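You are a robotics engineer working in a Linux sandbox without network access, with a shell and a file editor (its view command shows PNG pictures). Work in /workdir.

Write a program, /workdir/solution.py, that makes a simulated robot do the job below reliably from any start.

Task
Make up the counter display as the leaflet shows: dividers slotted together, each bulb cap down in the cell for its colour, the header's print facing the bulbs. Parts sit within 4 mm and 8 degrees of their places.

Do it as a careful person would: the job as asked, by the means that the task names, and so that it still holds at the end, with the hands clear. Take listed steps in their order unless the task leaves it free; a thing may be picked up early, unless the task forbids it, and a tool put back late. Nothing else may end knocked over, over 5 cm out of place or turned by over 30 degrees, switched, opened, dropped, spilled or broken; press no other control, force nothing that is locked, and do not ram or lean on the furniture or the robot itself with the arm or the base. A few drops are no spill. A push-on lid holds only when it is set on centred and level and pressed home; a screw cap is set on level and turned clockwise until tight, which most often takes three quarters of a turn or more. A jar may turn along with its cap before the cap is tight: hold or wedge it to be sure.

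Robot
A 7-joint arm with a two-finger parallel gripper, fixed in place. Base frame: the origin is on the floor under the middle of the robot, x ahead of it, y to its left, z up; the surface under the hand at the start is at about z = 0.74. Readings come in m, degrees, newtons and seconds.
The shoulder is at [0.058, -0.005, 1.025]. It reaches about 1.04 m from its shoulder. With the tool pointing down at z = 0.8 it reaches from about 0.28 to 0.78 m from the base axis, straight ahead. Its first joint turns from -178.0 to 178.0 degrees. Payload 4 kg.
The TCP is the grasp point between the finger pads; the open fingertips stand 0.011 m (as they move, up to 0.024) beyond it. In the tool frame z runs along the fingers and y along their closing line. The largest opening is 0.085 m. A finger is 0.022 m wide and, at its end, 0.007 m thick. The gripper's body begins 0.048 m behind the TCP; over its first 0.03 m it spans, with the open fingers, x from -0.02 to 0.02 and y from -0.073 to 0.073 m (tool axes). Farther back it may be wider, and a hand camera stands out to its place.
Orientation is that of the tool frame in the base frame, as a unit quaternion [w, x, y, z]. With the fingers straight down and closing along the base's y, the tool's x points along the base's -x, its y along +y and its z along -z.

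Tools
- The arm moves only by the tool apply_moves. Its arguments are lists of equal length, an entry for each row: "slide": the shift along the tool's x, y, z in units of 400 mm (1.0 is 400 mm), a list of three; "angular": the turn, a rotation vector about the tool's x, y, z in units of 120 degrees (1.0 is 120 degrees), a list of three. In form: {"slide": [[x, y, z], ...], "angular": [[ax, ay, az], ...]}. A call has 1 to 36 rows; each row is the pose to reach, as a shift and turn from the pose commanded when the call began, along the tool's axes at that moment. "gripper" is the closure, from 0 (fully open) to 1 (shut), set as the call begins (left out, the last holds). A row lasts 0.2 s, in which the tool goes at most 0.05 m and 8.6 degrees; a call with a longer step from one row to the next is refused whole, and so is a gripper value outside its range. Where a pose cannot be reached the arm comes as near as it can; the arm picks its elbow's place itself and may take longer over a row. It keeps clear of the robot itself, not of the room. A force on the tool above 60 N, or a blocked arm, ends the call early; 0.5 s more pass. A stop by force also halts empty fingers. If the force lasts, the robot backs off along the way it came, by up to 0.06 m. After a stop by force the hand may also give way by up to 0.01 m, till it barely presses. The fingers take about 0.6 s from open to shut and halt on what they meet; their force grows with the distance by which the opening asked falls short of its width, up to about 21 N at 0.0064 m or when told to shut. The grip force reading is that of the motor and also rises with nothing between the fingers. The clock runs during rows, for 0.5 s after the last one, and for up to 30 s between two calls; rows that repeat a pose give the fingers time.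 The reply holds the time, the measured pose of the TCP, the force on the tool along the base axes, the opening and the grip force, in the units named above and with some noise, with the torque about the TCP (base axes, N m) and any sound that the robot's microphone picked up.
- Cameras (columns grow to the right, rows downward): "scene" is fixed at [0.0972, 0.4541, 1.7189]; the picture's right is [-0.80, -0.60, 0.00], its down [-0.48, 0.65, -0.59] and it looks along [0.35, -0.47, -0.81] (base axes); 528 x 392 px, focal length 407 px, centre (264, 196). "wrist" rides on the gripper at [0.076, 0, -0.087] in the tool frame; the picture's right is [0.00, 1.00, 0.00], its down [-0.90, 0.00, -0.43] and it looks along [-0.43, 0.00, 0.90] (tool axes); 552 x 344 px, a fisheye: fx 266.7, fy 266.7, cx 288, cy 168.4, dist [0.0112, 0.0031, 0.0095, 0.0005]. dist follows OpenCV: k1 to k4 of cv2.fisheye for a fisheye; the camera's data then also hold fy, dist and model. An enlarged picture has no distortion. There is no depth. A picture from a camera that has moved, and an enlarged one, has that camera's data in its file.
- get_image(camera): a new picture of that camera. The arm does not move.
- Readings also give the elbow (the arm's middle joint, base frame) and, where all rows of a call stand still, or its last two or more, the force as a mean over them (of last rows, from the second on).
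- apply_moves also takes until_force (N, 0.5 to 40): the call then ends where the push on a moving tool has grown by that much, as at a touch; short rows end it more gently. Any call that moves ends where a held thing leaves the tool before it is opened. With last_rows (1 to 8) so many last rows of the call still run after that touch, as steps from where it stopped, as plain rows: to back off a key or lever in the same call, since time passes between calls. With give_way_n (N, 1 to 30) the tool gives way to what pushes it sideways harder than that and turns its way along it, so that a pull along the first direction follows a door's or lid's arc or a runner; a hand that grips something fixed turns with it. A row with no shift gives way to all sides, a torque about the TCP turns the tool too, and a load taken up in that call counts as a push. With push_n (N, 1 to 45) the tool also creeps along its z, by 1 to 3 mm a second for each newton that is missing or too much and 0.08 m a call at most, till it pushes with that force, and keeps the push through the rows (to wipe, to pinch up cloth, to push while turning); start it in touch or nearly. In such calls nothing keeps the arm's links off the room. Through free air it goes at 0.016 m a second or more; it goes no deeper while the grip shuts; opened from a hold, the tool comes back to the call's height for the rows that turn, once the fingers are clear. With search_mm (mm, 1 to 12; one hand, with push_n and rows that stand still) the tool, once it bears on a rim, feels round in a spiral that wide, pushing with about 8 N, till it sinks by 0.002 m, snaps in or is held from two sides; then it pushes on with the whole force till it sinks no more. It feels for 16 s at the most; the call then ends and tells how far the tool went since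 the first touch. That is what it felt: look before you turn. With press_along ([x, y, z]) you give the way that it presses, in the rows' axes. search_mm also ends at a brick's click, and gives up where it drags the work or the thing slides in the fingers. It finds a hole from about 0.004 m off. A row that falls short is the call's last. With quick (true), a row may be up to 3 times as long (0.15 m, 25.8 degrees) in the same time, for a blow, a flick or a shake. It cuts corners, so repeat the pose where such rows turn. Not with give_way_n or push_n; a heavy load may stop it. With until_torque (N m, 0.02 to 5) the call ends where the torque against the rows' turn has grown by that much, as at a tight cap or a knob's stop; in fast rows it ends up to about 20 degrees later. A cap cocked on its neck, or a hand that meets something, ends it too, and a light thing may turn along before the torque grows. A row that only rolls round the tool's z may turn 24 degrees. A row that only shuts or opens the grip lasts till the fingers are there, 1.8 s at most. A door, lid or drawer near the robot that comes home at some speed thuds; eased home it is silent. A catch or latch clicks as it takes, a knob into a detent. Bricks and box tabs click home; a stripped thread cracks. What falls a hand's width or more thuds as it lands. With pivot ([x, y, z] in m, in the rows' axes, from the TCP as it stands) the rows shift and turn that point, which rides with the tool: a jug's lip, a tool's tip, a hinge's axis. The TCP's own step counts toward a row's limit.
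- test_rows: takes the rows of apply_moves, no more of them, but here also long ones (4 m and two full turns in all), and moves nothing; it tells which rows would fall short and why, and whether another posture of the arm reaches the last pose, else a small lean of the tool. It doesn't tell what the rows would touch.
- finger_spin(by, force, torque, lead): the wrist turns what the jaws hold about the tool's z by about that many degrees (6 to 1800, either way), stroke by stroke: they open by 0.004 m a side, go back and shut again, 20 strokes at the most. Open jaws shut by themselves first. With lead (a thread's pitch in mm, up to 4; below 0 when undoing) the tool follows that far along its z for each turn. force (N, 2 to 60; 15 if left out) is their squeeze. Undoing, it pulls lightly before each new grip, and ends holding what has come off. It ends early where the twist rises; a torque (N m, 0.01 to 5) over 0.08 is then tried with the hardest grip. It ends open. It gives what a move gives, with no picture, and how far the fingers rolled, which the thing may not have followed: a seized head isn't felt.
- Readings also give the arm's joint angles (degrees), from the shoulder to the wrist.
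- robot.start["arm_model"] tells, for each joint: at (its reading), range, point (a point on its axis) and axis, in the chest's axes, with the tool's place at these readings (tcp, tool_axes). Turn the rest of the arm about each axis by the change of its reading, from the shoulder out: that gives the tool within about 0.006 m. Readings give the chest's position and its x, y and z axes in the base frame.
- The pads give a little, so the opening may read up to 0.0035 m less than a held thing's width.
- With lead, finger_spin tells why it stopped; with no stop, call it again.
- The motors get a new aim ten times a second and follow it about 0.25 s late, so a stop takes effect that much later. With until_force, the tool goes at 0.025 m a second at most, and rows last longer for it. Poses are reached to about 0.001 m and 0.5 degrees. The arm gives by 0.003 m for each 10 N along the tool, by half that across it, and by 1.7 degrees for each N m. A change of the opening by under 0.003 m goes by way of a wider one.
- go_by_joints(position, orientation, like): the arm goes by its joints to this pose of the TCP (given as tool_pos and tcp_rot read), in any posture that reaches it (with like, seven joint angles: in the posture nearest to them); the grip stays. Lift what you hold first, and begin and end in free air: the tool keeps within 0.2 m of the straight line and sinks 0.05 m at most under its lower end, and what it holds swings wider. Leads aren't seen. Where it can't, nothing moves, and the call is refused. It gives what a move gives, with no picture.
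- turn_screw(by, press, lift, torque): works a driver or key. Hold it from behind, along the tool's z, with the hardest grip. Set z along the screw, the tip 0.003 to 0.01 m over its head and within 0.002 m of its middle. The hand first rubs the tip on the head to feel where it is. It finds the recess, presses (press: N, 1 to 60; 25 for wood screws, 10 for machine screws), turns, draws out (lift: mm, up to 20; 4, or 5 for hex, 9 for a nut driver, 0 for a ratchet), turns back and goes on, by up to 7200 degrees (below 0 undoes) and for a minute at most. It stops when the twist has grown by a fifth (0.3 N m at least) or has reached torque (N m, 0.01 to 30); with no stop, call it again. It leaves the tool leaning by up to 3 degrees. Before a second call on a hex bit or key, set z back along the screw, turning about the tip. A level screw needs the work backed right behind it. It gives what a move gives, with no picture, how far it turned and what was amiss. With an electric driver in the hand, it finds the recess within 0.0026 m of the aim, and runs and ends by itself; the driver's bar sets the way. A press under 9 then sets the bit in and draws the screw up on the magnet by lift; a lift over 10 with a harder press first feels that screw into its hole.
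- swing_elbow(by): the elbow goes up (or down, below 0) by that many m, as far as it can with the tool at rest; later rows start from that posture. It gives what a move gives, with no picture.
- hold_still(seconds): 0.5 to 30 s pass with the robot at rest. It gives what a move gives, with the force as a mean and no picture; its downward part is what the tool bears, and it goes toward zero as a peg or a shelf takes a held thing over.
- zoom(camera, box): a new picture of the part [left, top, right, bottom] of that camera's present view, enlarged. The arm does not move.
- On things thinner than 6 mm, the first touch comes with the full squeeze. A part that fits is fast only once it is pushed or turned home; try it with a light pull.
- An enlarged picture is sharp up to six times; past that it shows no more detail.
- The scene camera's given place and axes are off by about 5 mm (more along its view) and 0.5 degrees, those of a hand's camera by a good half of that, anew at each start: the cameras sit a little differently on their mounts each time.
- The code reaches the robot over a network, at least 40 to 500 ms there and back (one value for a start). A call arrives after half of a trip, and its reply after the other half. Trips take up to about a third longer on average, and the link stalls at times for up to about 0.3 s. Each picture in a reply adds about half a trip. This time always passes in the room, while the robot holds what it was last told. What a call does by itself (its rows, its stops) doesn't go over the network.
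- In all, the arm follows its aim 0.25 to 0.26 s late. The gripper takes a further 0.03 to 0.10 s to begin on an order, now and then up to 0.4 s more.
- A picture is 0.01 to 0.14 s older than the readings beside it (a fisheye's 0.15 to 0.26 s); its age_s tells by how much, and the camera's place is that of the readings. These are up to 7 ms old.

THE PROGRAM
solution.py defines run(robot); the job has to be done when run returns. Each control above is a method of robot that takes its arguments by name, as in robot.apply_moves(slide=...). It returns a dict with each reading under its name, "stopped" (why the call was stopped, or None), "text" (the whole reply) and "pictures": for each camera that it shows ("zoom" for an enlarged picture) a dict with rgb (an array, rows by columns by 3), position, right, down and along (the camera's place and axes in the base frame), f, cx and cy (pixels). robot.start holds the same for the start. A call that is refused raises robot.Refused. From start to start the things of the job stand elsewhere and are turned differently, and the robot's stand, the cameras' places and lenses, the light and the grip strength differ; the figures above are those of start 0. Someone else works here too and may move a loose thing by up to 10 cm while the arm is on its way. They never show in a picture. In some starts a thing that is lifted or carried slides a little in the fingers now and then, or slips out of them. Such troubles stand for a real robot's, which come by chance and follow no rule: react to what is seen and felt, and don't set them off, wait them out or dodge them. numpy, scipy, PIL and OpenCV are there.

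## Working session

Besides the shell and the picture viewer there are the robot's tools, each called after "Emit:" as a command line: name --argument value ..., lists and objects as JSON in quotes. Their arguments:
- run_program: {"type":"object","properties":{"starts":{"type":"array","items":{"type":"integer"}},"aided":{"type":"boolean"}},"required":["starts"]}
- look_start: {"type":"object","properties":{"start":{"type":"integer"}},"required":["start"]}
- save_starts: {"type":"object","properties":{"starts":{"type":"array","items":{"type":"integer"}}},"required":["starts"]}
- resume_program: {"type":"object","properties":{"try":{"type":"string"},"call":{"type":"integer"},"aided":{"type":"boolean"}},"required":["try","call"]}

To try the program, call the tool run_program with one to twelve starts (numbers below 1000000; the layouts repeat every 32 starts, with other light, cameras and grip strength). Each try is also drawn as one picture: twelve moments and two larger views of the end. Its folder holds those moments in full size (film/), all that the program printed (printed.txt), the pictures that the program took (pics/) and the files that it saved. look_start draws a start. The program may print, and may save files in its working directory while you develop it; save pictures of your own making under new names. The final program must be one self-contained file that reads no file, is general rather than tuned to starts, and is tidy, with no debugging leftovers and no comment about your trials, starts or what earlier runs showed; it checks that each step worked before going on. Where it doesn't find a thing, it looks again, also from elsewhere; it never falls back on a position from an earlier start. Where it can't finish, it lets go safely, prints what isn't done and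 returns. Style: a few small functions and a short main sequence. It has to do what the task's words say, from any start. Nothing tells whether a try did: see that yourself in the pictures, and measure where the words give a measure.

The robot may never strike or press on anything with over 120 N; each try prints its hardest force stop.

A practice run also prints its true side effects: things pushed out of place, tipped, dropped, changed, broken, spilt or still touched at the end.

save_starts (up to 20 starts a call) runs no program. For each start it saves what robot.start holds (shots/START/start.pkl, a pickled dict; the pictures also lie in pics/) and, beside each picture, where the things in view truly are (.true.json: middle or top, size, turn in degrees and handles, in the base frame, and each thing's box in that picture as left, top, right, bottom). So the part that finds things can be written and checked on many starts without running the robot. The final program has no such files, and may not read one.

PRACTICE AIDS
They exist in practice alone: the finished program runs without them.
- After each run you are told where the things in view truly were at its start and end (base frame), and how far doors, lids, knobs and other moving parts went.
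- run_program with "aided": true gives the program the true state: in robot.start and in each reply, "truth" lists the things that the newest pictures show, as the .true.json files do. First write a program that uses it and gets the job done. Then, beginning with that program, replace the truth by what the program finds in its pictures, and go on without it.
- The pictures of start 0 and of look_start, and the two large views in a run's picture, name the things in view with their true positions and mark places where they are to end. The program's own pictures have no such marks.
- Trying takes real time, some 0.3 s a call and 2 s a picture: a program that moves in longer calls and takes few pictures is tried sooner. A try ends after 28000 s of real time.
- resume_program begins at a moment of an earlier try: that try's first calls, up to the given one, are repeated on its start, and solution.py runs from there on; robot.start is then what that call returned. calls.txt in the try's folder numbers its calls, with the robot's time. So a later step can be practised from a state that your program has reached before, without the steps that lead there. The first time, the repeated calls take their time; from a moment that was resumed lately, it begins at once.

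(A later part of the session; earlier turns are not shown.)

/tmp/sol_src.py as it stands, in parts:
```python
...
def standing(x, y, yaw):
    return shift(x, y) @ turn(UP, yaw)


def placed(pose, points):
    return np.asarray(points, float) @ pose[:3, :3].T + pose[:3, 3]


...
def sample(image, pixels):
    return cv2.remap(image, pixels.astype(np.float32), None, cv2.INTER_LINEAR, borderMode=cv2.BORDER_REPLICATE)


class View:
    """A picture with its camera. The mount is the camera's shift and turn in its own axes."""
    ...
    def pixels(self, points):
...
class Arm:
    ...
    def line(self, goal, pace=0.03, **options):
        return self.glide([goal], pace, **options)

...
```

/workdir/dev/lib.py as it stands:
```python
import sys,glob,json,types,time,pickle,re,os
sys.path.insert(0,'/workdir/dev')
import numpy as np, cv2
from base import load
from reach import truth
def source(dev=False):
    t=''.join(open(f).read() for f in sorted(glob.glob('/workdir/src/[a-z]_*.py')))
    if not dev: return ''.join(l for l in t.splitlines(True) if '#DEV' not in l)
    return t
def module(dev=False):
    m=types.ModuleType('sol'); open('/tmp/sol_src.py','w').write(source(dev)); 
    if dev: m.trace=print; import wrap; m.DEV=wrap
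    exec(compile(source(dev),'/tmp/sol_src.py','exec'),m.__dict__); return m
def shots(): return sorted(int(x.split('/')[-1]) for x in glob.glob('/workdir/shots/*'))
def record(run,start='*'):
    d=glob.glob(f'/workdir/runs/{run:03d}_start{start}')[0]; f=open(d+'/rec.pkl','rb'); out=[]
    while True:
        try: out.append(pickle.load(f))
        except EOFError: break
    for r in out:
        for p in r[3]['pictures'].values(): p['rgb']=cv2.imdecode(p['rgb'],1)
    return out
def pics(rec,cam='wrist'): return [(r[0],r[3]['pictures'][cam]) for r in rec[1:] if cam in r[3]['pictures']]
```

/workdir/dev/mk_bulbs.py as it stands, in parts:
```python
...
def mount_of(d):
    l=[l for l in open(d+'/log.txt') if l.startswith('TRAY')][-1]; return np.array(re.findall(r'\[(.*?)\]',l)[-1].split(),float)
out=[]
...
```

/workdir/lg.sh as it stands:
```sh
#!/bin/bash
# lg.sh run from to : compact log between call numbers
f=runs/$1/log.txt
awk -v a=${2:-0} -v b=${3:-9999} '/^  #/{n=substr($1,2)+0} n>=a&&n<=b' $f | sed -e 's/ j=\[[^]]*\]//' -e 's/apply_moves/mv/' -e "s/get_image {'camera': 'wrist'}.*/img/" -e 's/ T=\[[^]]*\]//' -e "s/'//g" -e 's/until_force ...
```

Emit:
run_program --starts '[1,16,7,17,18,19,20,21]' --aided true

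```text
start 1: the program ran to its end; ended at 677 s after 331 calls; force stops 0; side effects: none; picture: runs/020_start1/film.png
truly, at the start (base frame, m): display tray middle [0.584, -0.193, 0.769], turned -137.0 degrees; long divider middle [0.819, -0.028, 0.761], turned -126.0 degrees; long divider middle [0.853, -0.052, 0.761], turned -126.0 degrees; short divider middle [0.716, 0.045, 0.761], turned -126.0 degrees; short divider middle [0.75, 0.021, 0.761], turned -126.0 degrees; short divider middle [0.784, -0.003, 0.761], turned -126.0 degrees; header card middle [0.885, -0.075, 0.823], turned -126.0 degrees; yellow party bulb middle [0.357, -0.594, 0.759], turned -121.0 degrees; blue party bulb middle [0.586, -0.584, 0.776], turned 75.0 degrees; green party bulb middle [0.228, -0.3, 0.776], turned 5.0 degrees; red party bulb middle [0.442, -0.388, 0.78], turned -135.0 degrees; blue party bulb middle [0.538, -0.439, 0.776], turned -121.0 degrees; green party bulb middle [0.126, -0.406, 0.776], turned -52.0 degrees; red party bulb middle [0.406, -0.487, 0.776], turned -164.0 degrees; yellow party bulb middle [0.359, -0.16, 0.776], turned -160.0 degrees; green party bulb middle [0.159, -0.504, 0.776], turned 48.0 degrees
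truly, at the end (base frame, m): display tray middle [0.584, -0.197, 0.769], turned -135.0 degrees; long divider middle [0.604, -0.216, 0.775], turned -135.0 degrees; long divider middle [0.56, -0.172, 0.775], turned -135.0 degrees; short divider middle [0.539, -0.238, 0.775], turned 135.0 degrees; short divider middle [0.582, -0.194, 0.775], turned 135.0 degrees; short divider middle [0.627, -0.15, 0.775], turned -44.0 degrees; header card middle [0.652, -0.266, 0.819], turned -135.0 degrees; yellow party bulb middle [0.604, -0.086, 0.78], turned 47.0 degrees; blue party bulb middle [0.648, -0.129, 0.78], turned 103.0 degrees; green party bulb middle [0.692, -0.173, 0.78], turned 64.0 degrees; red party bulb middle [0.56, -0.216, 0.78], turned -106.0 degrees; blue party bulb middle [0.561, -0.129, 0.78], turned -91.0 degrees; green party bulb middle [0.604, -0.172, 0.78], turned 7.0 degrees; red party bulb middle [0.472, -0.215, 0.78], turned -134.0 degrees; yellow party bulb middle [0.604, -0.26, 0.78], turned -147.0 degrees; green party bulb middle [0.516, -0.172, 0.78], turned 108.0 degrees
calls 331 real s 648

start 16: the program ran to its end; ended at 697 s after 325 calls; force stops 0; side effects: none; picture: runs/020_start16/film.png
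truly, at the start (base frame, m): display tray middle [0.251, 0.424, 0.769], turned -124.0 degrees; long divider middle [0.073, 0.684, 0.761], turned -34.0 degrees; long divider middle [0.096, 0.719, 0.761], turned -34.0 degrees; short divider middle [0.003, 0.579, 0.761], turned -34.0 degrees; short divider middle [0.026, 0.614, 0.761], turned -34.0 degrees; short divider middle [0.049, 0.649, 0.761], turned -34.0 degrees; header card middle [0.118, 0.752, 0.823], turned -34.0 degrees; yellow party bulb middle [0.374, 0.597, 0.776], turned 148.0 degrees; blue party bulb middle [0.466, 0.076, 0.776], turned 56.0 degrees; green party bulb middle [0.756, 0.342, 0.776], turned 29.0 degrees; red party bulb middle [0.611, 0.449, 0.776], turned 127.0 degrees; blue party bulb middle [0.473, 0.484, 0.776], turned 26.0 degrees; green party bulb middle [0.647, 0.062, 0.776], turned -73.0 degrees; red party bulb middle [0.654, 0.363, 0.776], turned -101.0 degrees; yellow party bulb middle [0.494, 0.248, 0.78], turned -45.0 degrees; green party bulb middle [0.551, -0.002, 0.776], turned 31.0 degrees
truly, at the end (base frame, m): display tray middle [0.242, 0.433, 0.769], turned -124.0 degrees; long divider middle [0.265, 0.419, 0.775], turned -124.0 degrees; long divider middle [0.213, 0.452, 0.775], turned -124.0 degrees; short divider middle [0.205, 0.384, 0.775], turned -33.0 degrees; short divider middle [0.24, 0.435, 0.775], turned -33.0 degrees; short divider middle [0.274, 0.487, 0.775], turned -33.0 degrees; header card middle [0.323, 0.381, 0.819], turned -124.0 degrees; yellow party bulb middle [0.274, 0.374, 0.78], turned 142.0 degrees; blue party bulb middle [0.205, 0.495, 0.78], turned 112.0 degrees; green party bulb middle [0.343, 0.478, 0.78], turned 41.0 degrees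; red party bulb middle [0.222, 0.409, 0.78], turned 166.0 degrees; blue party bulb middle [0.239, 0.323, 0.78], turned 38.0 degrees; green party bulb middle [0.17, 0.443, 0.78], turned -18.0 degrees; red party bulb middle [0.136, 0.391, 0.78], turned -60.0 degrees; yellow party bulb middle [0.187, 0.357, 0.78], turned -3.0 degrees; green party bulb middle [0.257, 0.461, 0.78], turned 101.0 degrees
calls 325 real s 665

start 7: the program ran to its end; ended at 113 s after 51 calls; force stops 0; side effects: none; picture: runs/020_start7/film.png
truly, at the start (base frame, m): display tray middle [0.425, -0.065, 0.769], turned -89.0 degrees; long divider middle [0.525, 0.227, 0.761], turned -80.0 degrees; long divider middle [0.567, 0.234, 0.761], turned -80.0 degrees; short divider middle [0.401, 0.205, 0.761], turned -80.0 degrees; short divider middle [0.443, 0.213, 0.761], turned -80.0 degrees; short divider middle [0.484, 0.22, 0.761], turned -80.0 degrees; header card middle [0.606, 0.241, 0.823], turned -80.0 degrees; yellow party bulb middle [0.548, -0.519, 0.776], turned -36.0 degrees; blue party bulb middle [0.55, -0.403, 0.776], turned 61.0 degrees; green party bulb middle [0.617, -0.22, 0.776], turned -157.0 degrees; red party bulb middle [0.573, 0.016, 0.776], turned -111.0 degrees; blue party bulb middle [0.275, -0.359, 0.776], turned -64.0 degrees; green party bulb middle [0.441, -0.44, 0.78], turned -90.0 degrees; red party bulb middle [0.264, -0.224, 0.776], turned 136.0 degrees; yellow party bulb middle [0.44, -0.316, 0.78], turned -90.0 degrees; green party bulb middle [0.248, -0.134, 0.776], turned 45.0 degrees
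truly, at the end (base frame, m): display tray middle [0.426, -0.064, 0.769], turned -89.0 degrees; long divider middle [0.453, -0.064, 0.775], turned -89.0 degrees; long divider middle [0.392, -0.064, 0.775], turned -89.0 degrees; short divider middle [0.402, 0.205, 0.761], turned -80.0 degrees; short divider middle [0.444, 0.212, 0.761], turned -80.0 degrees; short divider middle [0.5, 0.223, 0.755], turned -80.0 degrees; header card middle [0.606, 0.242, 0.823], turned -80.0 degrees; yellow party bulb middle [0.548, -0.519, 0.776], turned -36.0 degrees; blue party bulb middle [0.55, -0.403, 0.776], turned 61.0 degrees; green party bulb middle [0.617, -0.22, 0.776], turned -157.0 degrees; red party bulb middle [0.573, 0.016, 0.776], turned -111.0 degrees; blue party bulb middle [0.275, -0.359, 0.776], turned -64.0 degrees; green party bulb middle [0.441, -0.44, 0.78], turned -90.0 degrees; green party bulb middle [0.248, -0.134, 0.776], turned 45.0 degrees; yellow party bulb middle [0.338, -0.479, 0.776], turned -155.0 degrees; blue party bulb middle [0.379, -0.379, 0.78], turned -90.0 degrees
Not finished: 
calls 51 real s 119

start 17: the program ran to its end; ended at 612 s after 298 calls; force stops 0; side effects: none; picture: runs/020_start17/film.png
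truly, at the start (base frame, m): display tray middle [0.478, -0.05, 0.769], turned -90.0 degrees; long divider middle [0.431, 0.294, 0.761], turned -76.0 degrees; long divider middle [0.471, 0.304, 0.761], turned -76.0 degrees; short divider middle [0.308, 0.263, 0.761], turned -76.0 degrees; short divider middle [0.349, 0.273, 0.761], turned -76.0 degrees; short divider middle [0.39, 0.283, 0.761], turned -76.0 degrees; header card middle [0.51, 0.314, 0.823], turned -76.0 degrees; yellow party bulb middle [0.581, -0.393, 0.776], turned -35.0 degrees; blue party bulb middle [0.734, -0.344, 0.776], turned 83.0 degrees; green party bulb middle [0.419, -0.53, 0.776], turned -112.0 degrees; red party bulb middle [0.318, -0.343, 0.776], turned 62.0 degrees; blue party bulb middle [0.312, -0.193, 0.776], turned 93.0 degrees; green party bulb middle [0.589, -0.525, 0.776], turned -12.0 degrees; red party bulb middle [0.62, -0.114, 0.776], turned 172.0 degrees; yellow party bulb middle [0.629, -0.291, 0.776], turned -125.0 degrees; green party bulb middle [0.413, -0.448, 0.78], turned -90.0 degrees
truly, at the end (base frame, m): display tray middle [0.484, -0.045, 0.769], turned -90.0 degrees; long divider middle [0.511, -0.046, 0.775], turned -90.0 degrees; long divider middle [0.449, -0.045, 0.775], turned -90.0 degrees; short divider middle [0.48, -0.107, 0.775], turned 179.0 degrees; short divider middle [0.48, -0.045, 0.775], turned 179.0 degrees; short divider middle [0.48, 0.017, 0.775], turned 179.0 degrees; header card middle [0.58, -0.045, 0.819], turned -90.0 degrees; yellow party bulb middle [0.418, 0.049, 0.78], turned -6.0 degrees; blue party bulb middle [0.48, 0.048, 0.78], turned 129.0 degrees; green party bulb middle [0.48, -0.014, 0.78], turned -51.0 degrees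; red party bulb middle [0.418, -0.138, 0.78], turned 92.0 degrees; blue party bulb middle [0.542, -0.138, 0.78], turned 125.0 degrees; green party bulb middle [0.418, -0.076, 0.78], turned 35.0 degrees; red party bulb middle [0.542, -0.014, 0.78], turned -171.0 degrees; yellow party bulb middle [0.48, -0.139, 0.78], turned -108.0 degrees; green party bulb middle [0.543, 0.048, 0.78], turned -45.0 degrees
calls 298 real s 559

start 18: the program ran to its end; ended at 620 s after 289 calls; force stops 0; side effects: none; picture: runs/020_start18/film.png
truly, at the start (base frame, m): display tray middle [0.438, 0.421, 0.769], turned 46.0 degrees; long divider middle [0.217, 0.582, 0.761], turned -41.0 degrees; long divider middle [0.244, 0.613, 0.761], turned -41.0 degrees; short divider middle [0.135, 0.486, 0.761], turned -41.0 degrees; short divider middle [0.162, 0.518, 0.761], turned -41.0 degrees; short divider middle [0.189, 0.55, 0.761], turned -41.0 degrees; header card middle [0.27, 0.644, 0.823], turned -41.0 degrees; yellow party bulb middle [0.676, 0.062, 0.776], turned -101.0 degrees; blue party bulb middle [0.657, 0.378, 0.776], turned 124.0 degrees; green party bulb middle [0.587, 0.029, 0.776], turned -109.0 degrees; red party bulb middle [0.238, 0.297, 0.776], turned -70.0 degrees; blue party bulb middle [0.573, 0.169, 0.78], turned -45.0 degrees; green party bulb middle [0.489, 0.048, 0.776], turned -83.0 degrees; red party bulb middle [0.431, 0.115, 0.776], turned 98.0 degrees; yellow party bulb middle [0.306, 0.254, 0.776], turned 79.0 degrees; green party bulb middle [0.354, 0.198, 0.776], turned -139.0 degrees
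truly, at the end (base frame, m): display tray middle [0.435, 0.421, 0.769], turned 47.0 degrees; long divider middle [0.416, 0.441, 0.775], turned -133.0 degrees; long divider middle [0.459, 0.397, 0.775], turned -133.0 degrees; short divider middle [0.48, 0.464, 0.775], turned -46.0 degrees; short divider middle [0.438, 0.419, 0.775], turned -44.0 degrees; short divider middle [0.395, 0.374, 0.775], turned -44.0 degrees; header card middle [0.365, 0.487, 0.819], turned 47.0 degrees; yellow party bulb middle [0.42, 0.308, 0.78], turned -69.0 degrees; blue party bulb middle [0.457, 0.529, 0.78], turned 140.0 degrees; green party bulb middle [0.504, 0.399, 0.78], turned -77.0 degrees; red party bulb middle [0.371, 0.438, 0.78], turned -68.0 degrees; blue party bulb middle [0.462, 0.354, 0.78], turned -28.0 degrees; green party bulb middle [0.417, 0.396, 0.78], turned -36.0 degrees; red party bulb middle [0.459, 0.442, 0.78], turned 130.0 degrees; yellow party bulb middle [0.414, 0.484, 0.78], turned 96.0 degrees; green party bulb middle [0.329, 0.393, 0.78], turned -92.0 degrees
calls 289 real s 549

start 19: the program ran to its end; ended at 87 s after 35 calls; force stops 0; side effects: none; picture: runs/020_start19/film.png
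truly, at the start (base frame, m): display tray middle [0.439, 0.102, 0.769], turned 179.0 degrees; long divider middle [0.425, 0.401, 0.761], turned -75.0 degrees; long divider middle [0.465, 0.412, 0.761], turned -75.0 degrees; short divider middle [0.303, 0.368, 0.761], turned -75.0 degrees; short divider middle [0.344, 0.379, 0.761], turned -75.0 degrees; short divider middle [0.384, 0.39, 0.761], turned -75.0 degrees; header card middle [0.504, 0.422, 0.823], turned -75.0 degrees; yellow party bulb middle [0.258, 0.025, 0.776], turned 117.0 degrees; blue party bulb middle [0.532, -0.156, 0.776], turned -105.0 degrees; green party bulb middle [0.593, -0.295, 0.776], turned 100.0 degrees; red party bulb middle [0.646, -0.176, 0.776], turned 56.0 degrees; blue party bulb middle [0.284, -0.077, 0.776], turned -19.0 degrees; green party bulb middle [0.494, -0.431, 0.776], turned -9.0 degrees; red party bulb middle [0.373, -0.065, 0.776], turned 71.0 degrees; yellow party bulb middle [0.502, -0.066, 0.776], turned 111.0 degrees; green party bulb middle [0.401, -0.483, 0.776], turned 0.0 degrees
truly, at the end (base frame, m): display tray middle [0.439, 0.102, 0.769], turned 179.0 degrees; long divider middle [0.44, 0.075, 0.775], turned 179.0 degrees; long divider middle [0.465, 0.415, 0.761], turned -75.0 degrees; short divider middle [0.304, 0.368, 0.761], turned -75.0 degrees; short divider middle [0.345, 0.379, 0.761], turned -75.0 degrees; short divider middle [0.385, 0.39, 0.761], turned -75.0 degrees; header card middle [0.503, 0.422, 0.823], turned -75.0 degrees; yellow party bulb middle [0.258, 0.025, 0.776], turned 117.0 degrees; blue party bulb middle [0.532, -0.156, 0.776], turned -105.0 degrees; green party bulb middle [0.593, -0.295, 0.776], turned 100.0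 degrees; red party bulb middle [0.646, -0.176, 0.776], turned 56.0 degrees; green party bulb middle [0.494, -0.431, 0.776], turned -9.0 degrees; yellow party bulb middle [0.502, -0.066, 0.776], turned 111.0 degrees; green party bulb middle [0.401, -0.483, 0.776], turned 0.0 degrees; red party bulb middle [0.264, -0.265, 0.776], turned -96.0 degrees; yellow party bulb middle [0.605, -0.061, 0.776], turned -138.0 degrees
Not finished: 
calls 35 real s 110

start 20: the program ran to its end; ended at 110 s after 53 calls; force stops 0; side effects: none; picture: runs/020_start20/film.png
truly, at the start (base frame, m): display tray middle [0.407, 0.144, 0.769], turned 175.0 degrees; long divider middle [0.477, 0.449, 0.761], turned -87.0 degrees; long divider middle [0.519, 0.451, 0.761], turned -87.0 degrees; short divider middle [0.351, 0.443, 0.761], turned -87.0 degrees; short divider middle [0.393, 0.445, 0.761], turned -87.0 degrees; short divider middle [0.435, 0.447, 0.761], turned -87.0 degrees; header card middle [0.558, 0.452, 0.823], turned -87.0 degrees; yellow party bulb middle [0.627, 0.022, 0.776], turned 85.0 degrees; blue party bulb middle [0.36, -0.409, 0.776], turned -107.0 degrees; green party bulb middle [0.44, -0.398, 0.776], turned -21.0 degrees; red party bulb middle [0.616, 0.141, 0.776], turned 158.0 degrees; blue party bulb middle [0.42, -0.009, 0.776], turned 78.0 degrees; green party bulb middle [0.689, -0.234, 0.776], turned 46.0 degrees; red party bulb middle [0.309, -0.059, 0.776], turned 58.0 degrees; yellow party bulb middle [0.475, -0.174, 0.78], turned -90.0 degrees; green party bulb middle [0.306, -0.3, 0.776], turned 43.0 degrees
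truly, at the end (base frame, m): display tray middle [0.407, 0.144, 0.769], turned 175.0 degrees; long divider middle [0.405, 0.117, 0.775], turned 175.0 degrees; long divider middle [0.409, 0.179, 0.775], turned 175.0 degrees; short divider middle [0.352, 0.443, 0.761], turned -88.0 degrees; short divider middle [0.394, 0.445, 0.761], turned -88.0 degrees; short divider middle [0.436, 0.446, 0.761], turned -88.0 degrees; header card middle [0.558, 0.45, 0.823], turned -88.0 degrees; yellow party bulb middle [0.627, 0.022, 0.776], turned 85.0 degrees; blue party bulb middle [0.36, -0.409, 0.776], turned -107.0 degrees; green party bulb middle [0.44, -0.398, 0.776], turned -21.0 degrees; red party bulb middle [0.616, 0.141, 0.776], turned 158.0 degrees; blue party bulb middle [0.42, -0.009, 0.776], turned 78.0 degrees; green party bulb middle [0.689, -0.234, 0.776], turned 46.0 degrees; red party bulb middle [0.309, -0.059, 0.776], turned 58.0 degrees; green party bulb middle [0.306, -0.3, 0.776], turned 43.0 degrees; blue party bulb middle [0.647, -0.059, 0.776], turned 100.0 degrees
Not finished: 
calls 53 real s 127

start 21: the program ran to its end; ended at 697 s after 300 calls; force stops 0; side effects: none; picture: runs/020_start21/film.png
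truly, at the start (base frame, m): display tray middle [0.413, 0.106, 0.769], turned 3.0 degrees; long divider middle [0.439, 0.435, 0.761], turned -89.0 degrees; long divider middle [0.481, 0.436, 0.761], turned -89.0 degrees; short divider middle [0.313, 0.433, 0.761], turned -89.0 degrees; short divider middle [0.355, 0.434, 0.761], turned -89.0 degrees; short divider middle [0.397, 0.434, 0.761], turned -89.0 degrees; header card middle [0.52, 0.437, 0.823], turned -89.0 degrees; yellow party bulb middle [0.655, -0.015, 0.776], turned -122.0 degrees; blue party bulb middle [0.63, -0.1, 0.776], turned -169.0 degrees; green party bulb middle [0.313, -0.263, 0.776], turned 20.0 degrees; red party bulb middle [0.512, -0.408, 0.776], turned -86.0 degrees; blue party bulb middle [0.315, -0.361, 0.776], turned -83.0 degrees; green party bulb middle [0.715, -0.254, 0.776], turned 108.0 degrees; red party bulb middle [0.622, 0.108, 0.776], turned -143.0 degrees; yellow party bulb middle [0.625, -0.315, 0.776], turned 34.0 degrees; green party bulb middle [0.555, -0.052, 0.776], turned 95.0 degrees
truly, at the end (base frame, m): display tray middle [0.421, 0.11, 0.769], turned 4.0 degrees; long divider middle [0.42, 0.137, 0.775], turned -177.0 degrees; long divider middle [0.423, 0.075, 0.775], turned -177.0 degrees; short divider middle [0.483, 0.109, 0.775], turned -87.0 degrees; short divider middle [0.422, 0.106, 0.775], turned -87.0 degrees; short divider middle [0.36, 0.103, 0.775], turned -87.0 degrees; header card middle [0.413, 0.205, 0.819], turned 4.0 degrees; yellow party bulb middle [0.448, 0.17, 0.78], turned -88.0 degrees; blue party bulb middle [0.511, 0.173, 0.78], turned -134.0 degrees; green party bulb middle [0.39, 0.104, 0.78], turned 83.0 degrees;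 red party bulb middle [0.519, 0.05, 0.78], turned -37.0 degrees; blue party bulb middle [0.395, 0.042, 0.78], turned -17.0 degrees; green party bulb middle [0.457, 0.047, 0.78], turned 141.0 degrees; red party bulb middle [0.387, 0.167, 0.78], turned -130.0 degrees; yellow party bulb middle [0.332, 0.039, 0.78], turned 83.0 degrees; green party bulb middle [0.325, 0.163, 0.78], turned 108.0 degrees
calls 300 real s 659
```

```bash
cd /workdir && python dev/ev.py 20; for s in 7:44 19:28 20:46; do echo == $s; ./lg.sh 020_start${s%:*} ${s#*:} 99 330; done
```

```text
020_start1 (18 puts): #98 short 11; #147 short 9; #191 slid bulb [ 0.9 -0.6 -1.1] tilt 3; #208 short 10; #221 put aside at [ 0.0431 -0.4776  0.74  ] 0.0649225; #231 lying bulb at [ 0.041 -0.477  0.762] cap toward 106; #237 notray; #241 notray; #245 notray; #251 short 10; #264 tray moved 0.0015 0.0045
020_start7 (2 puts): 
020_start16 (19 puts): #81 short 4; #111 short 10; #194 put aside at [0.3887 0.3523 0.74  ] 0.055999994; #220 lying bulb at [0.376 0.337 0.762] cap toward 54; #228 short 10; #243 tray moved  0.0016 -0.0064; #273 short 10; #301 slid header [-2.2 -0.4  5.7] tilt 0; #323 short 5
020_start17 (18 puts): #201 short 10; #246 short 11
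020_start18 (18 puts): #138 short 10; #180 slid bulb [ 0.7  0.6 -4.5] tilt 1; #268 slid header [0.9 0.9 3.5] tilt 0
020_start19 (1 puts): 
020_start20 (2 puts): #53 SLIP p=[0.4347, 0.4608, 0.8185]
020_start21 (18 puts): #26 short 13; #80 slid divider [ 1.  -0.1  3.7] tilt 3; #97 short 10; #112 short 10; #128 short 10; #144 short 10; #160 short 10; #191 short 4; #219 short 10; #234 short 10; #250 short 11
== 7:44
  #44 mv {rows: 5} t=97.8 p=[0.3916, -0.1166, 0.8531] F=[-1.2, 0.8, 0.2] w=0.0126 g=0.1  
  #45 mv {rows: 15} t=101.6 p=[0.4643, 0.2264, 0.9626] F=[-0.8, -0.6, 0.1] w=0.0126 g=0.1  
  #46 img
   rack [0.68, 0.09, 0.07] 0.006324555320336764
GRIP (-0.014, 0, 0, 0, 180) 3.221232562227781
  #47 mv {gripper: 0.776, rows: 22} t=107.4 p=[0.4865, 0.2272, 0.8342] F=[0.7, 0.2, 0.7] w=0.0188 g=0.2  
  #48 img
   card fit [-0.0018  0.3498] 42 42
   end -1 False 7.0 0.30765224 -0.18563555181026456
   TRUE card err mm [-0.4  0.3  0. ] yaw -0.3 tilt 0
  #49 mv {uf: 4.0, rows: 10} t=110.3 p=[0.4815, 0.2325, 0.7857] F=[0.9, -0.9, -0.3] w=0.0188 g=0.0  
  #50 mv {gripper: 1.0, rows: 1} t=111.4 p=[0.4821, 0.2325, 0.7861] F=[1.8, 0.3, -0.5] w=0.0024 g=23.0  
  #51 mv {rows: 7} t=113.4 p=[0.4817, 0.2331, 0.8161] F=[-0.1, 0.7, -0.1] w=0.0001 g=23.2  
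== 19:28
  #28 mv {rows: 5} t=70.8 p=[0.491, 0.074, 0.851] F=[-0.2, -0.4, 0.7] w=0.013 g=0.0  
  #29 mv {rows: 14} t=74.6 p=[0.4475, 0.3998, 0.96] F=[0.2, -0.8, -0.9] w=0.013 g=0.1  
  #30 img
   rack [0.53, 0.16, 0.08] 0.0020000000000000018
GRIP ((-0.052000000000000005), 0, 0, 21, 0) 17.093556284765782
  #31 mv {gripper: 0.776, rows: 15} t=80.7 p=[0.4261, 0.4568, 0.8273] F=[0.4, -0.3, 0.5] w=0.019 g=0.1  
  #32 img
   card fit [-0.0013 -0.6003] 14 15
   end -1 False -3.7 0.31794277 -0.21924576163291928
   TRUE card err mm [-0.9 -0.   0. ] yaw -0.4 tilt 0
  #33 mv {uf: 4.0, rows: 9} t=84.0 p=[0.4414, 0.4589, 0.785] F=[-0.1, 0.3, 0.1] w=0.019 g=0.1  
  #34 mv {gripper: 1.0, rows: 1} t=85.2 p=[0.4409, 0.4587, 0.7865] F=[-1.5, -1.4, 3.5] w=0.0029 g=34.8  
  #35 mv {rows: 7} t=87.3 p=[0.4425, 0.4595, 0.8144] F=[0.3, -0.2, -0.2] w=0.0001 g=33.3  
== 20:46
  #46 mv {rows: 5} t=96.6 p=[0.4618, 0.1738, 0.8515] F=[-0.6, -0.3, -1.1] w=0.0126 g=0.0  
  #47 mv {rows: 12} t=99.7 p=[0.4201, 0.4324, 0.961] F=[-0.3, 0.2, -0.5] w=0.0126 g=0.2  
  #48 img
   rack [0.66, 0.11, 0.08] 0.0040000000000000036
GRIP (-0.014, 0, 0, 0, 0) 2.435442901443493
  #49 mv {gripper: 0.776, rows: 13} t=103.5 p=[0.4375, 0.4621, 0.8333] F=[0.0, 0.1, 0.7] w=0.0188 g=0.0  
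  #50 img
   card fit [-0.0012 -0.0087] 40 42
   end -1 False -3.7 0.25779647 -0.13269953429698944
   TRUE card err mm [ 1.2 -0.9  0. ] yaw 0.0 tilt 0
  #51 mv {uf: 4.0, rows: 10} t=106.2 p=[0.4346, 0.4613, 0.7884] F=[-0.4, -0.5, 0.5] w=0.0188 g=0.0  
  #52 mv {gripper: 1.0, rows: 1} t=107.2 p=[0.4346, 0.4613, 0.7884] F=[-0.8, -0.6, -0.3] w=0.0023 g=21.5  
  #53 mv {rows: 7} t=109.5 p=[0.4347, 0.4608, 0.8185] F=[-0.6, 0.4, 0.2] w=0.0001 g=21.7 stopped in row 7: the held thing left the tool stopped in row 7: the held thing left the tool; the commanded pose is now the measured one
```

```bash
cd /workdir && ls runs/020_start7/film; python - <<'E'
import sys; sys.path.insert(0,'dev')
from lib import *
for run,s in ((20,7),(20,19),(20,20),(14,5)):
    rec=record(run,s)
    for r in rec[-2:]:
        print(run,s,r[0],r[3]['text'][:900].replace('\n',' | ')[-500:] if 0 else '',[(t['name'],t['centre'],t['tilt']) for t in r[3].get('truth',[]) if 'divider' in t['name']][:5], list(r[3]['pictures']))
E
```

```text
00_0s.png
01_14s.png
02_22s.png
03_41s.png
04_48s.png
05_62s.png
06_68s.png
07_80s.png
08_88s.png
09_102s.png
10_107s.png
11_113s.png
20 7 50  [('long divider', [0.453, -0.064, 0.775], 0), ('long divider', [0.392, -0.064, 0.775], 0), ('short divider', [0.402, 0.205, 0.761], 0), ('short divider', [0.444, 0.212, 0.761], 0), ('short divider', [0.484, 0.22, 0.761], 1)] []
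20 7 51  [('long divider', [0.453, -0.064, 0.775], 0), ('long divider', [0.392, -0.064, 0.775], 0), ('short divider', [0.402, 0.205, 0.761], 0), ('short divider', [0.444, 0.212, 0.761], 0), ('short divider', [0.5, 0.223, 0.755], 115)] []
20 19 34  [('long divider', [0.44, 0.075, 0.775], 0), ('long divider', [0.463, 0.411, 0.763], 19), ('short divider', [0.304, 0.368, 0.761], 0), ('short divider', [0.344, 0.379, 0.761], 0), ('short divider', [0.385, 0.39, 0.761], 0)] []
20 19 35  [('long divider', [0.44, 0.075, 0.775], 0), ('long divider', [0.465, 0.415, 0.761], 0), ('short divider', [0.304, 0.368, 0.761], 0), ('short divider', [0.345, 0.379, 0.761], 0), ('short divider', [0.385, 0.39, 0.761], 0)] []
20 20 52  [('long divider', [0.405, 0.117, 0.775], 0), ('long divider', [0.409, 0.179, 0.775], 0), ('short divider', [0.352, 0.443, 0.761], 0), ('short divider', [0.394, 0.445, 0.761], 0), ('short divider', [0.435, 0.446, 0.761], 1)] []
20 20 53  [('long divider', [0.405, 0.117, 0.775], 0), ('long divider', [0.409, 0.179, 0.775], 0), ('short divider', [0.352, 0.443, 0.761], 0), ('short divider', [0.394, 0.445, 0.761], 0), ('short divider', [0.436, 0.446, 0.761], 0)] []
14 5 20  [('long divider', [0.537, 0.398, 0.791], 1), ('long divider', [0.579, 0.399, 0.761], 0), ('short divider', [0.412, 0.39, 0.761], 0), ('short divider', [0.454, 0.393, 0.761], 0), ('short divider', [0.496, 0.395, 0.761], 0)] []
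14 5 21  [('long divider', [0.551, 0.398, 0.755], 117), ('long divider', [0.579, 0.399, 0.761], 0), ('short divider', [0.412, 0.39, 0.761], 0), ('short divider', [0.454, 0.393, 0.761], 0), ('short divider', [0.496, 0.395, 0.761], 0)] []
```

View /workdir/runs/020_start7/film.png

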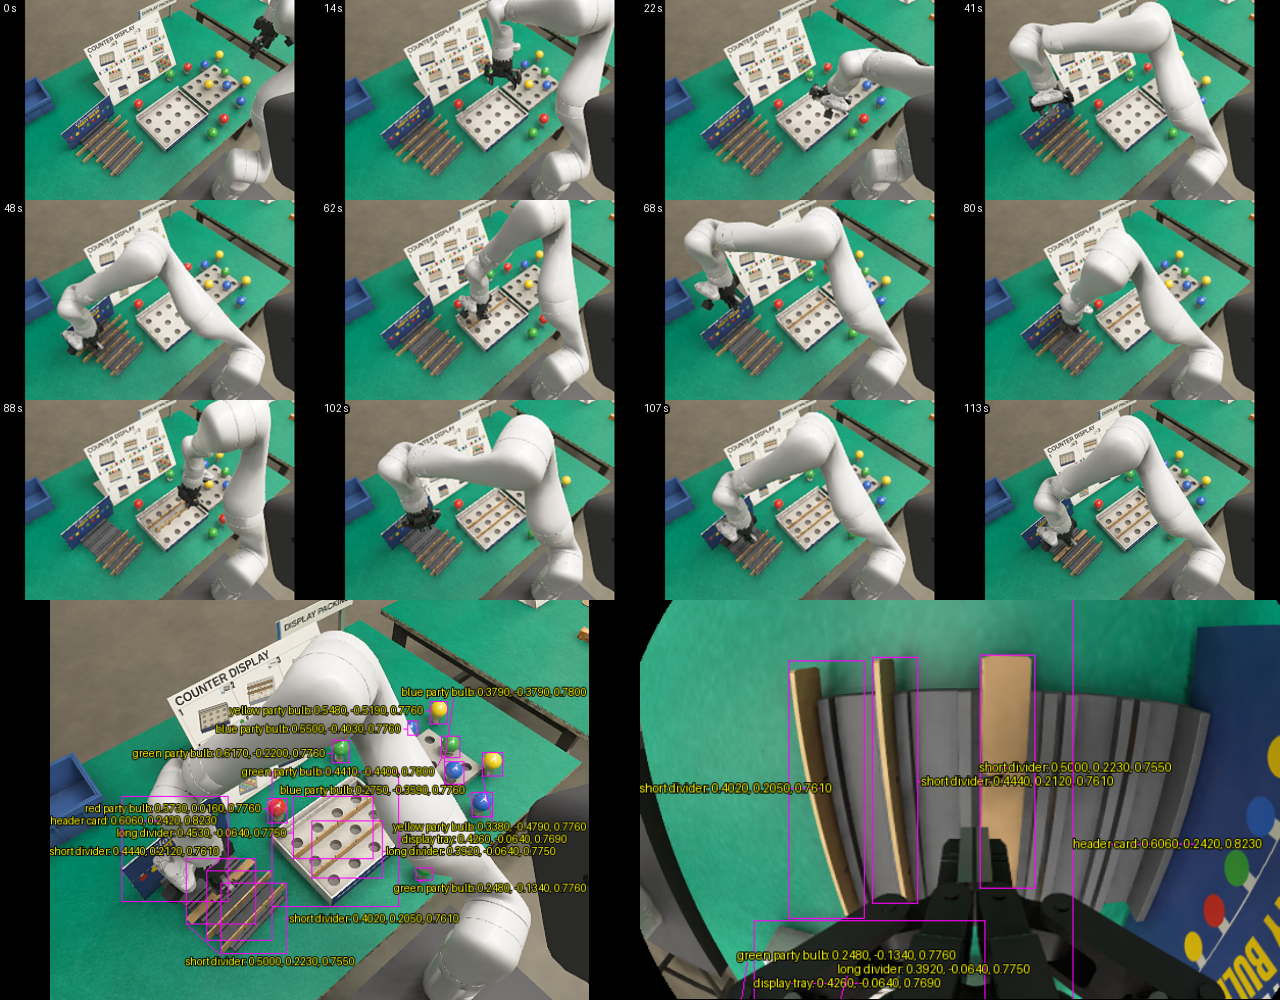

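```bash
cd /workdir && grep -n "get_image" runs/020_start17/log.txt | awk '{print $2}' | head -24 | tr '\n' ' '; grep -E "RACK|TRAY" runs/020_start17/log.txt; cat > /tmp/t4.py <<'E'
import sys; sys.path.insert(0,'/workdir/dev')
from lib import *
S=module(True); globals().update({k:v for k,v in vars(S).items() if not k.startswith('__') and k!='truth'}); S.trace=lambda *a:None
d='runs/020_start17'
l=[l for l in open(d+'/log.txt') if l.startswith('TRAY')][-1]; mount=np.array(re.findall(r'\[(.*?)\]',l)[-1].split(),float)
rec=record(20,17); P=pics(rec); h=[t for t in rec[0][3]['truth'] if 'header' in t['name']][0]
t=[t for t in rec[0][3]['truth'] if 'short' in t['name']][2]
rack=standing(*t['centre'][:2],h['yaw'])
def plan(v,F,z,half=0.16,step=0.0004):
    k=np.arange(-half,half,step); x,y=np.meshgrid(k,-k); pts=placed(F,np.dstack([x,y,x*0+z])); im=sample(v.picture['rgb'],v.pixels(pts)).copy()
    for a in np.arange(-0.15,0.151,0.025):
        i=int((a+half)/step); cv2.line(im,(i,0),(i,12),(255,255,0)); cv2.line(im,(0,i),(12,i),(255,255,0)); cv2.putText(im,'%d'%round(a*1000),(i-8,24),0,.35,(255,255,0)); cv2.putText(im,'%d'%round(-a*1000),(14,i+4),0,.35,(255,255,0))
    return im
ns=[n for n,p in P if 60<n<80]; print(ns); P=dict(P)
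ims=[]
for n in ns:
    v=View(P[n],mount); print(n,placed(inv(rack),v.origin))
a,b=[n for n in ns if abs(placed(inv(rack),View(P[n],mount).origin)[1])<0.17][:2]
cv2.imwrite('v/a.png',np.hstack([plan(View(P[a],mount),rack,0.758),plan(View(P[b],mount),rack,0.758)])[...,::-1])
E
python /tmp/t4.py
```

```text
#2 #4 #6 #8 #10 #12 #14 #16 #18 #23 #30 #32 #37 #45 #47 #52 #58 #60 #65 #71 #73 #78 #84 #86 TRAY [ 0.4747 -0.0502] -89.97379343233276 [-0.0014  0.0025  0.004  -0.1151  0.0516 -0.0902]
RACK 0.63090026 0.7201416 [0.389 0.282] -76.00000000000001
[65, 71, 73, 78]
65 [0.3632 0.0875 0.952 ]
71 [-0.0301 -0.0403  1.0468]
73 [-0.0812 -0.0842  0.9177]
78 [0.4236 0.0739 0.9498]
```

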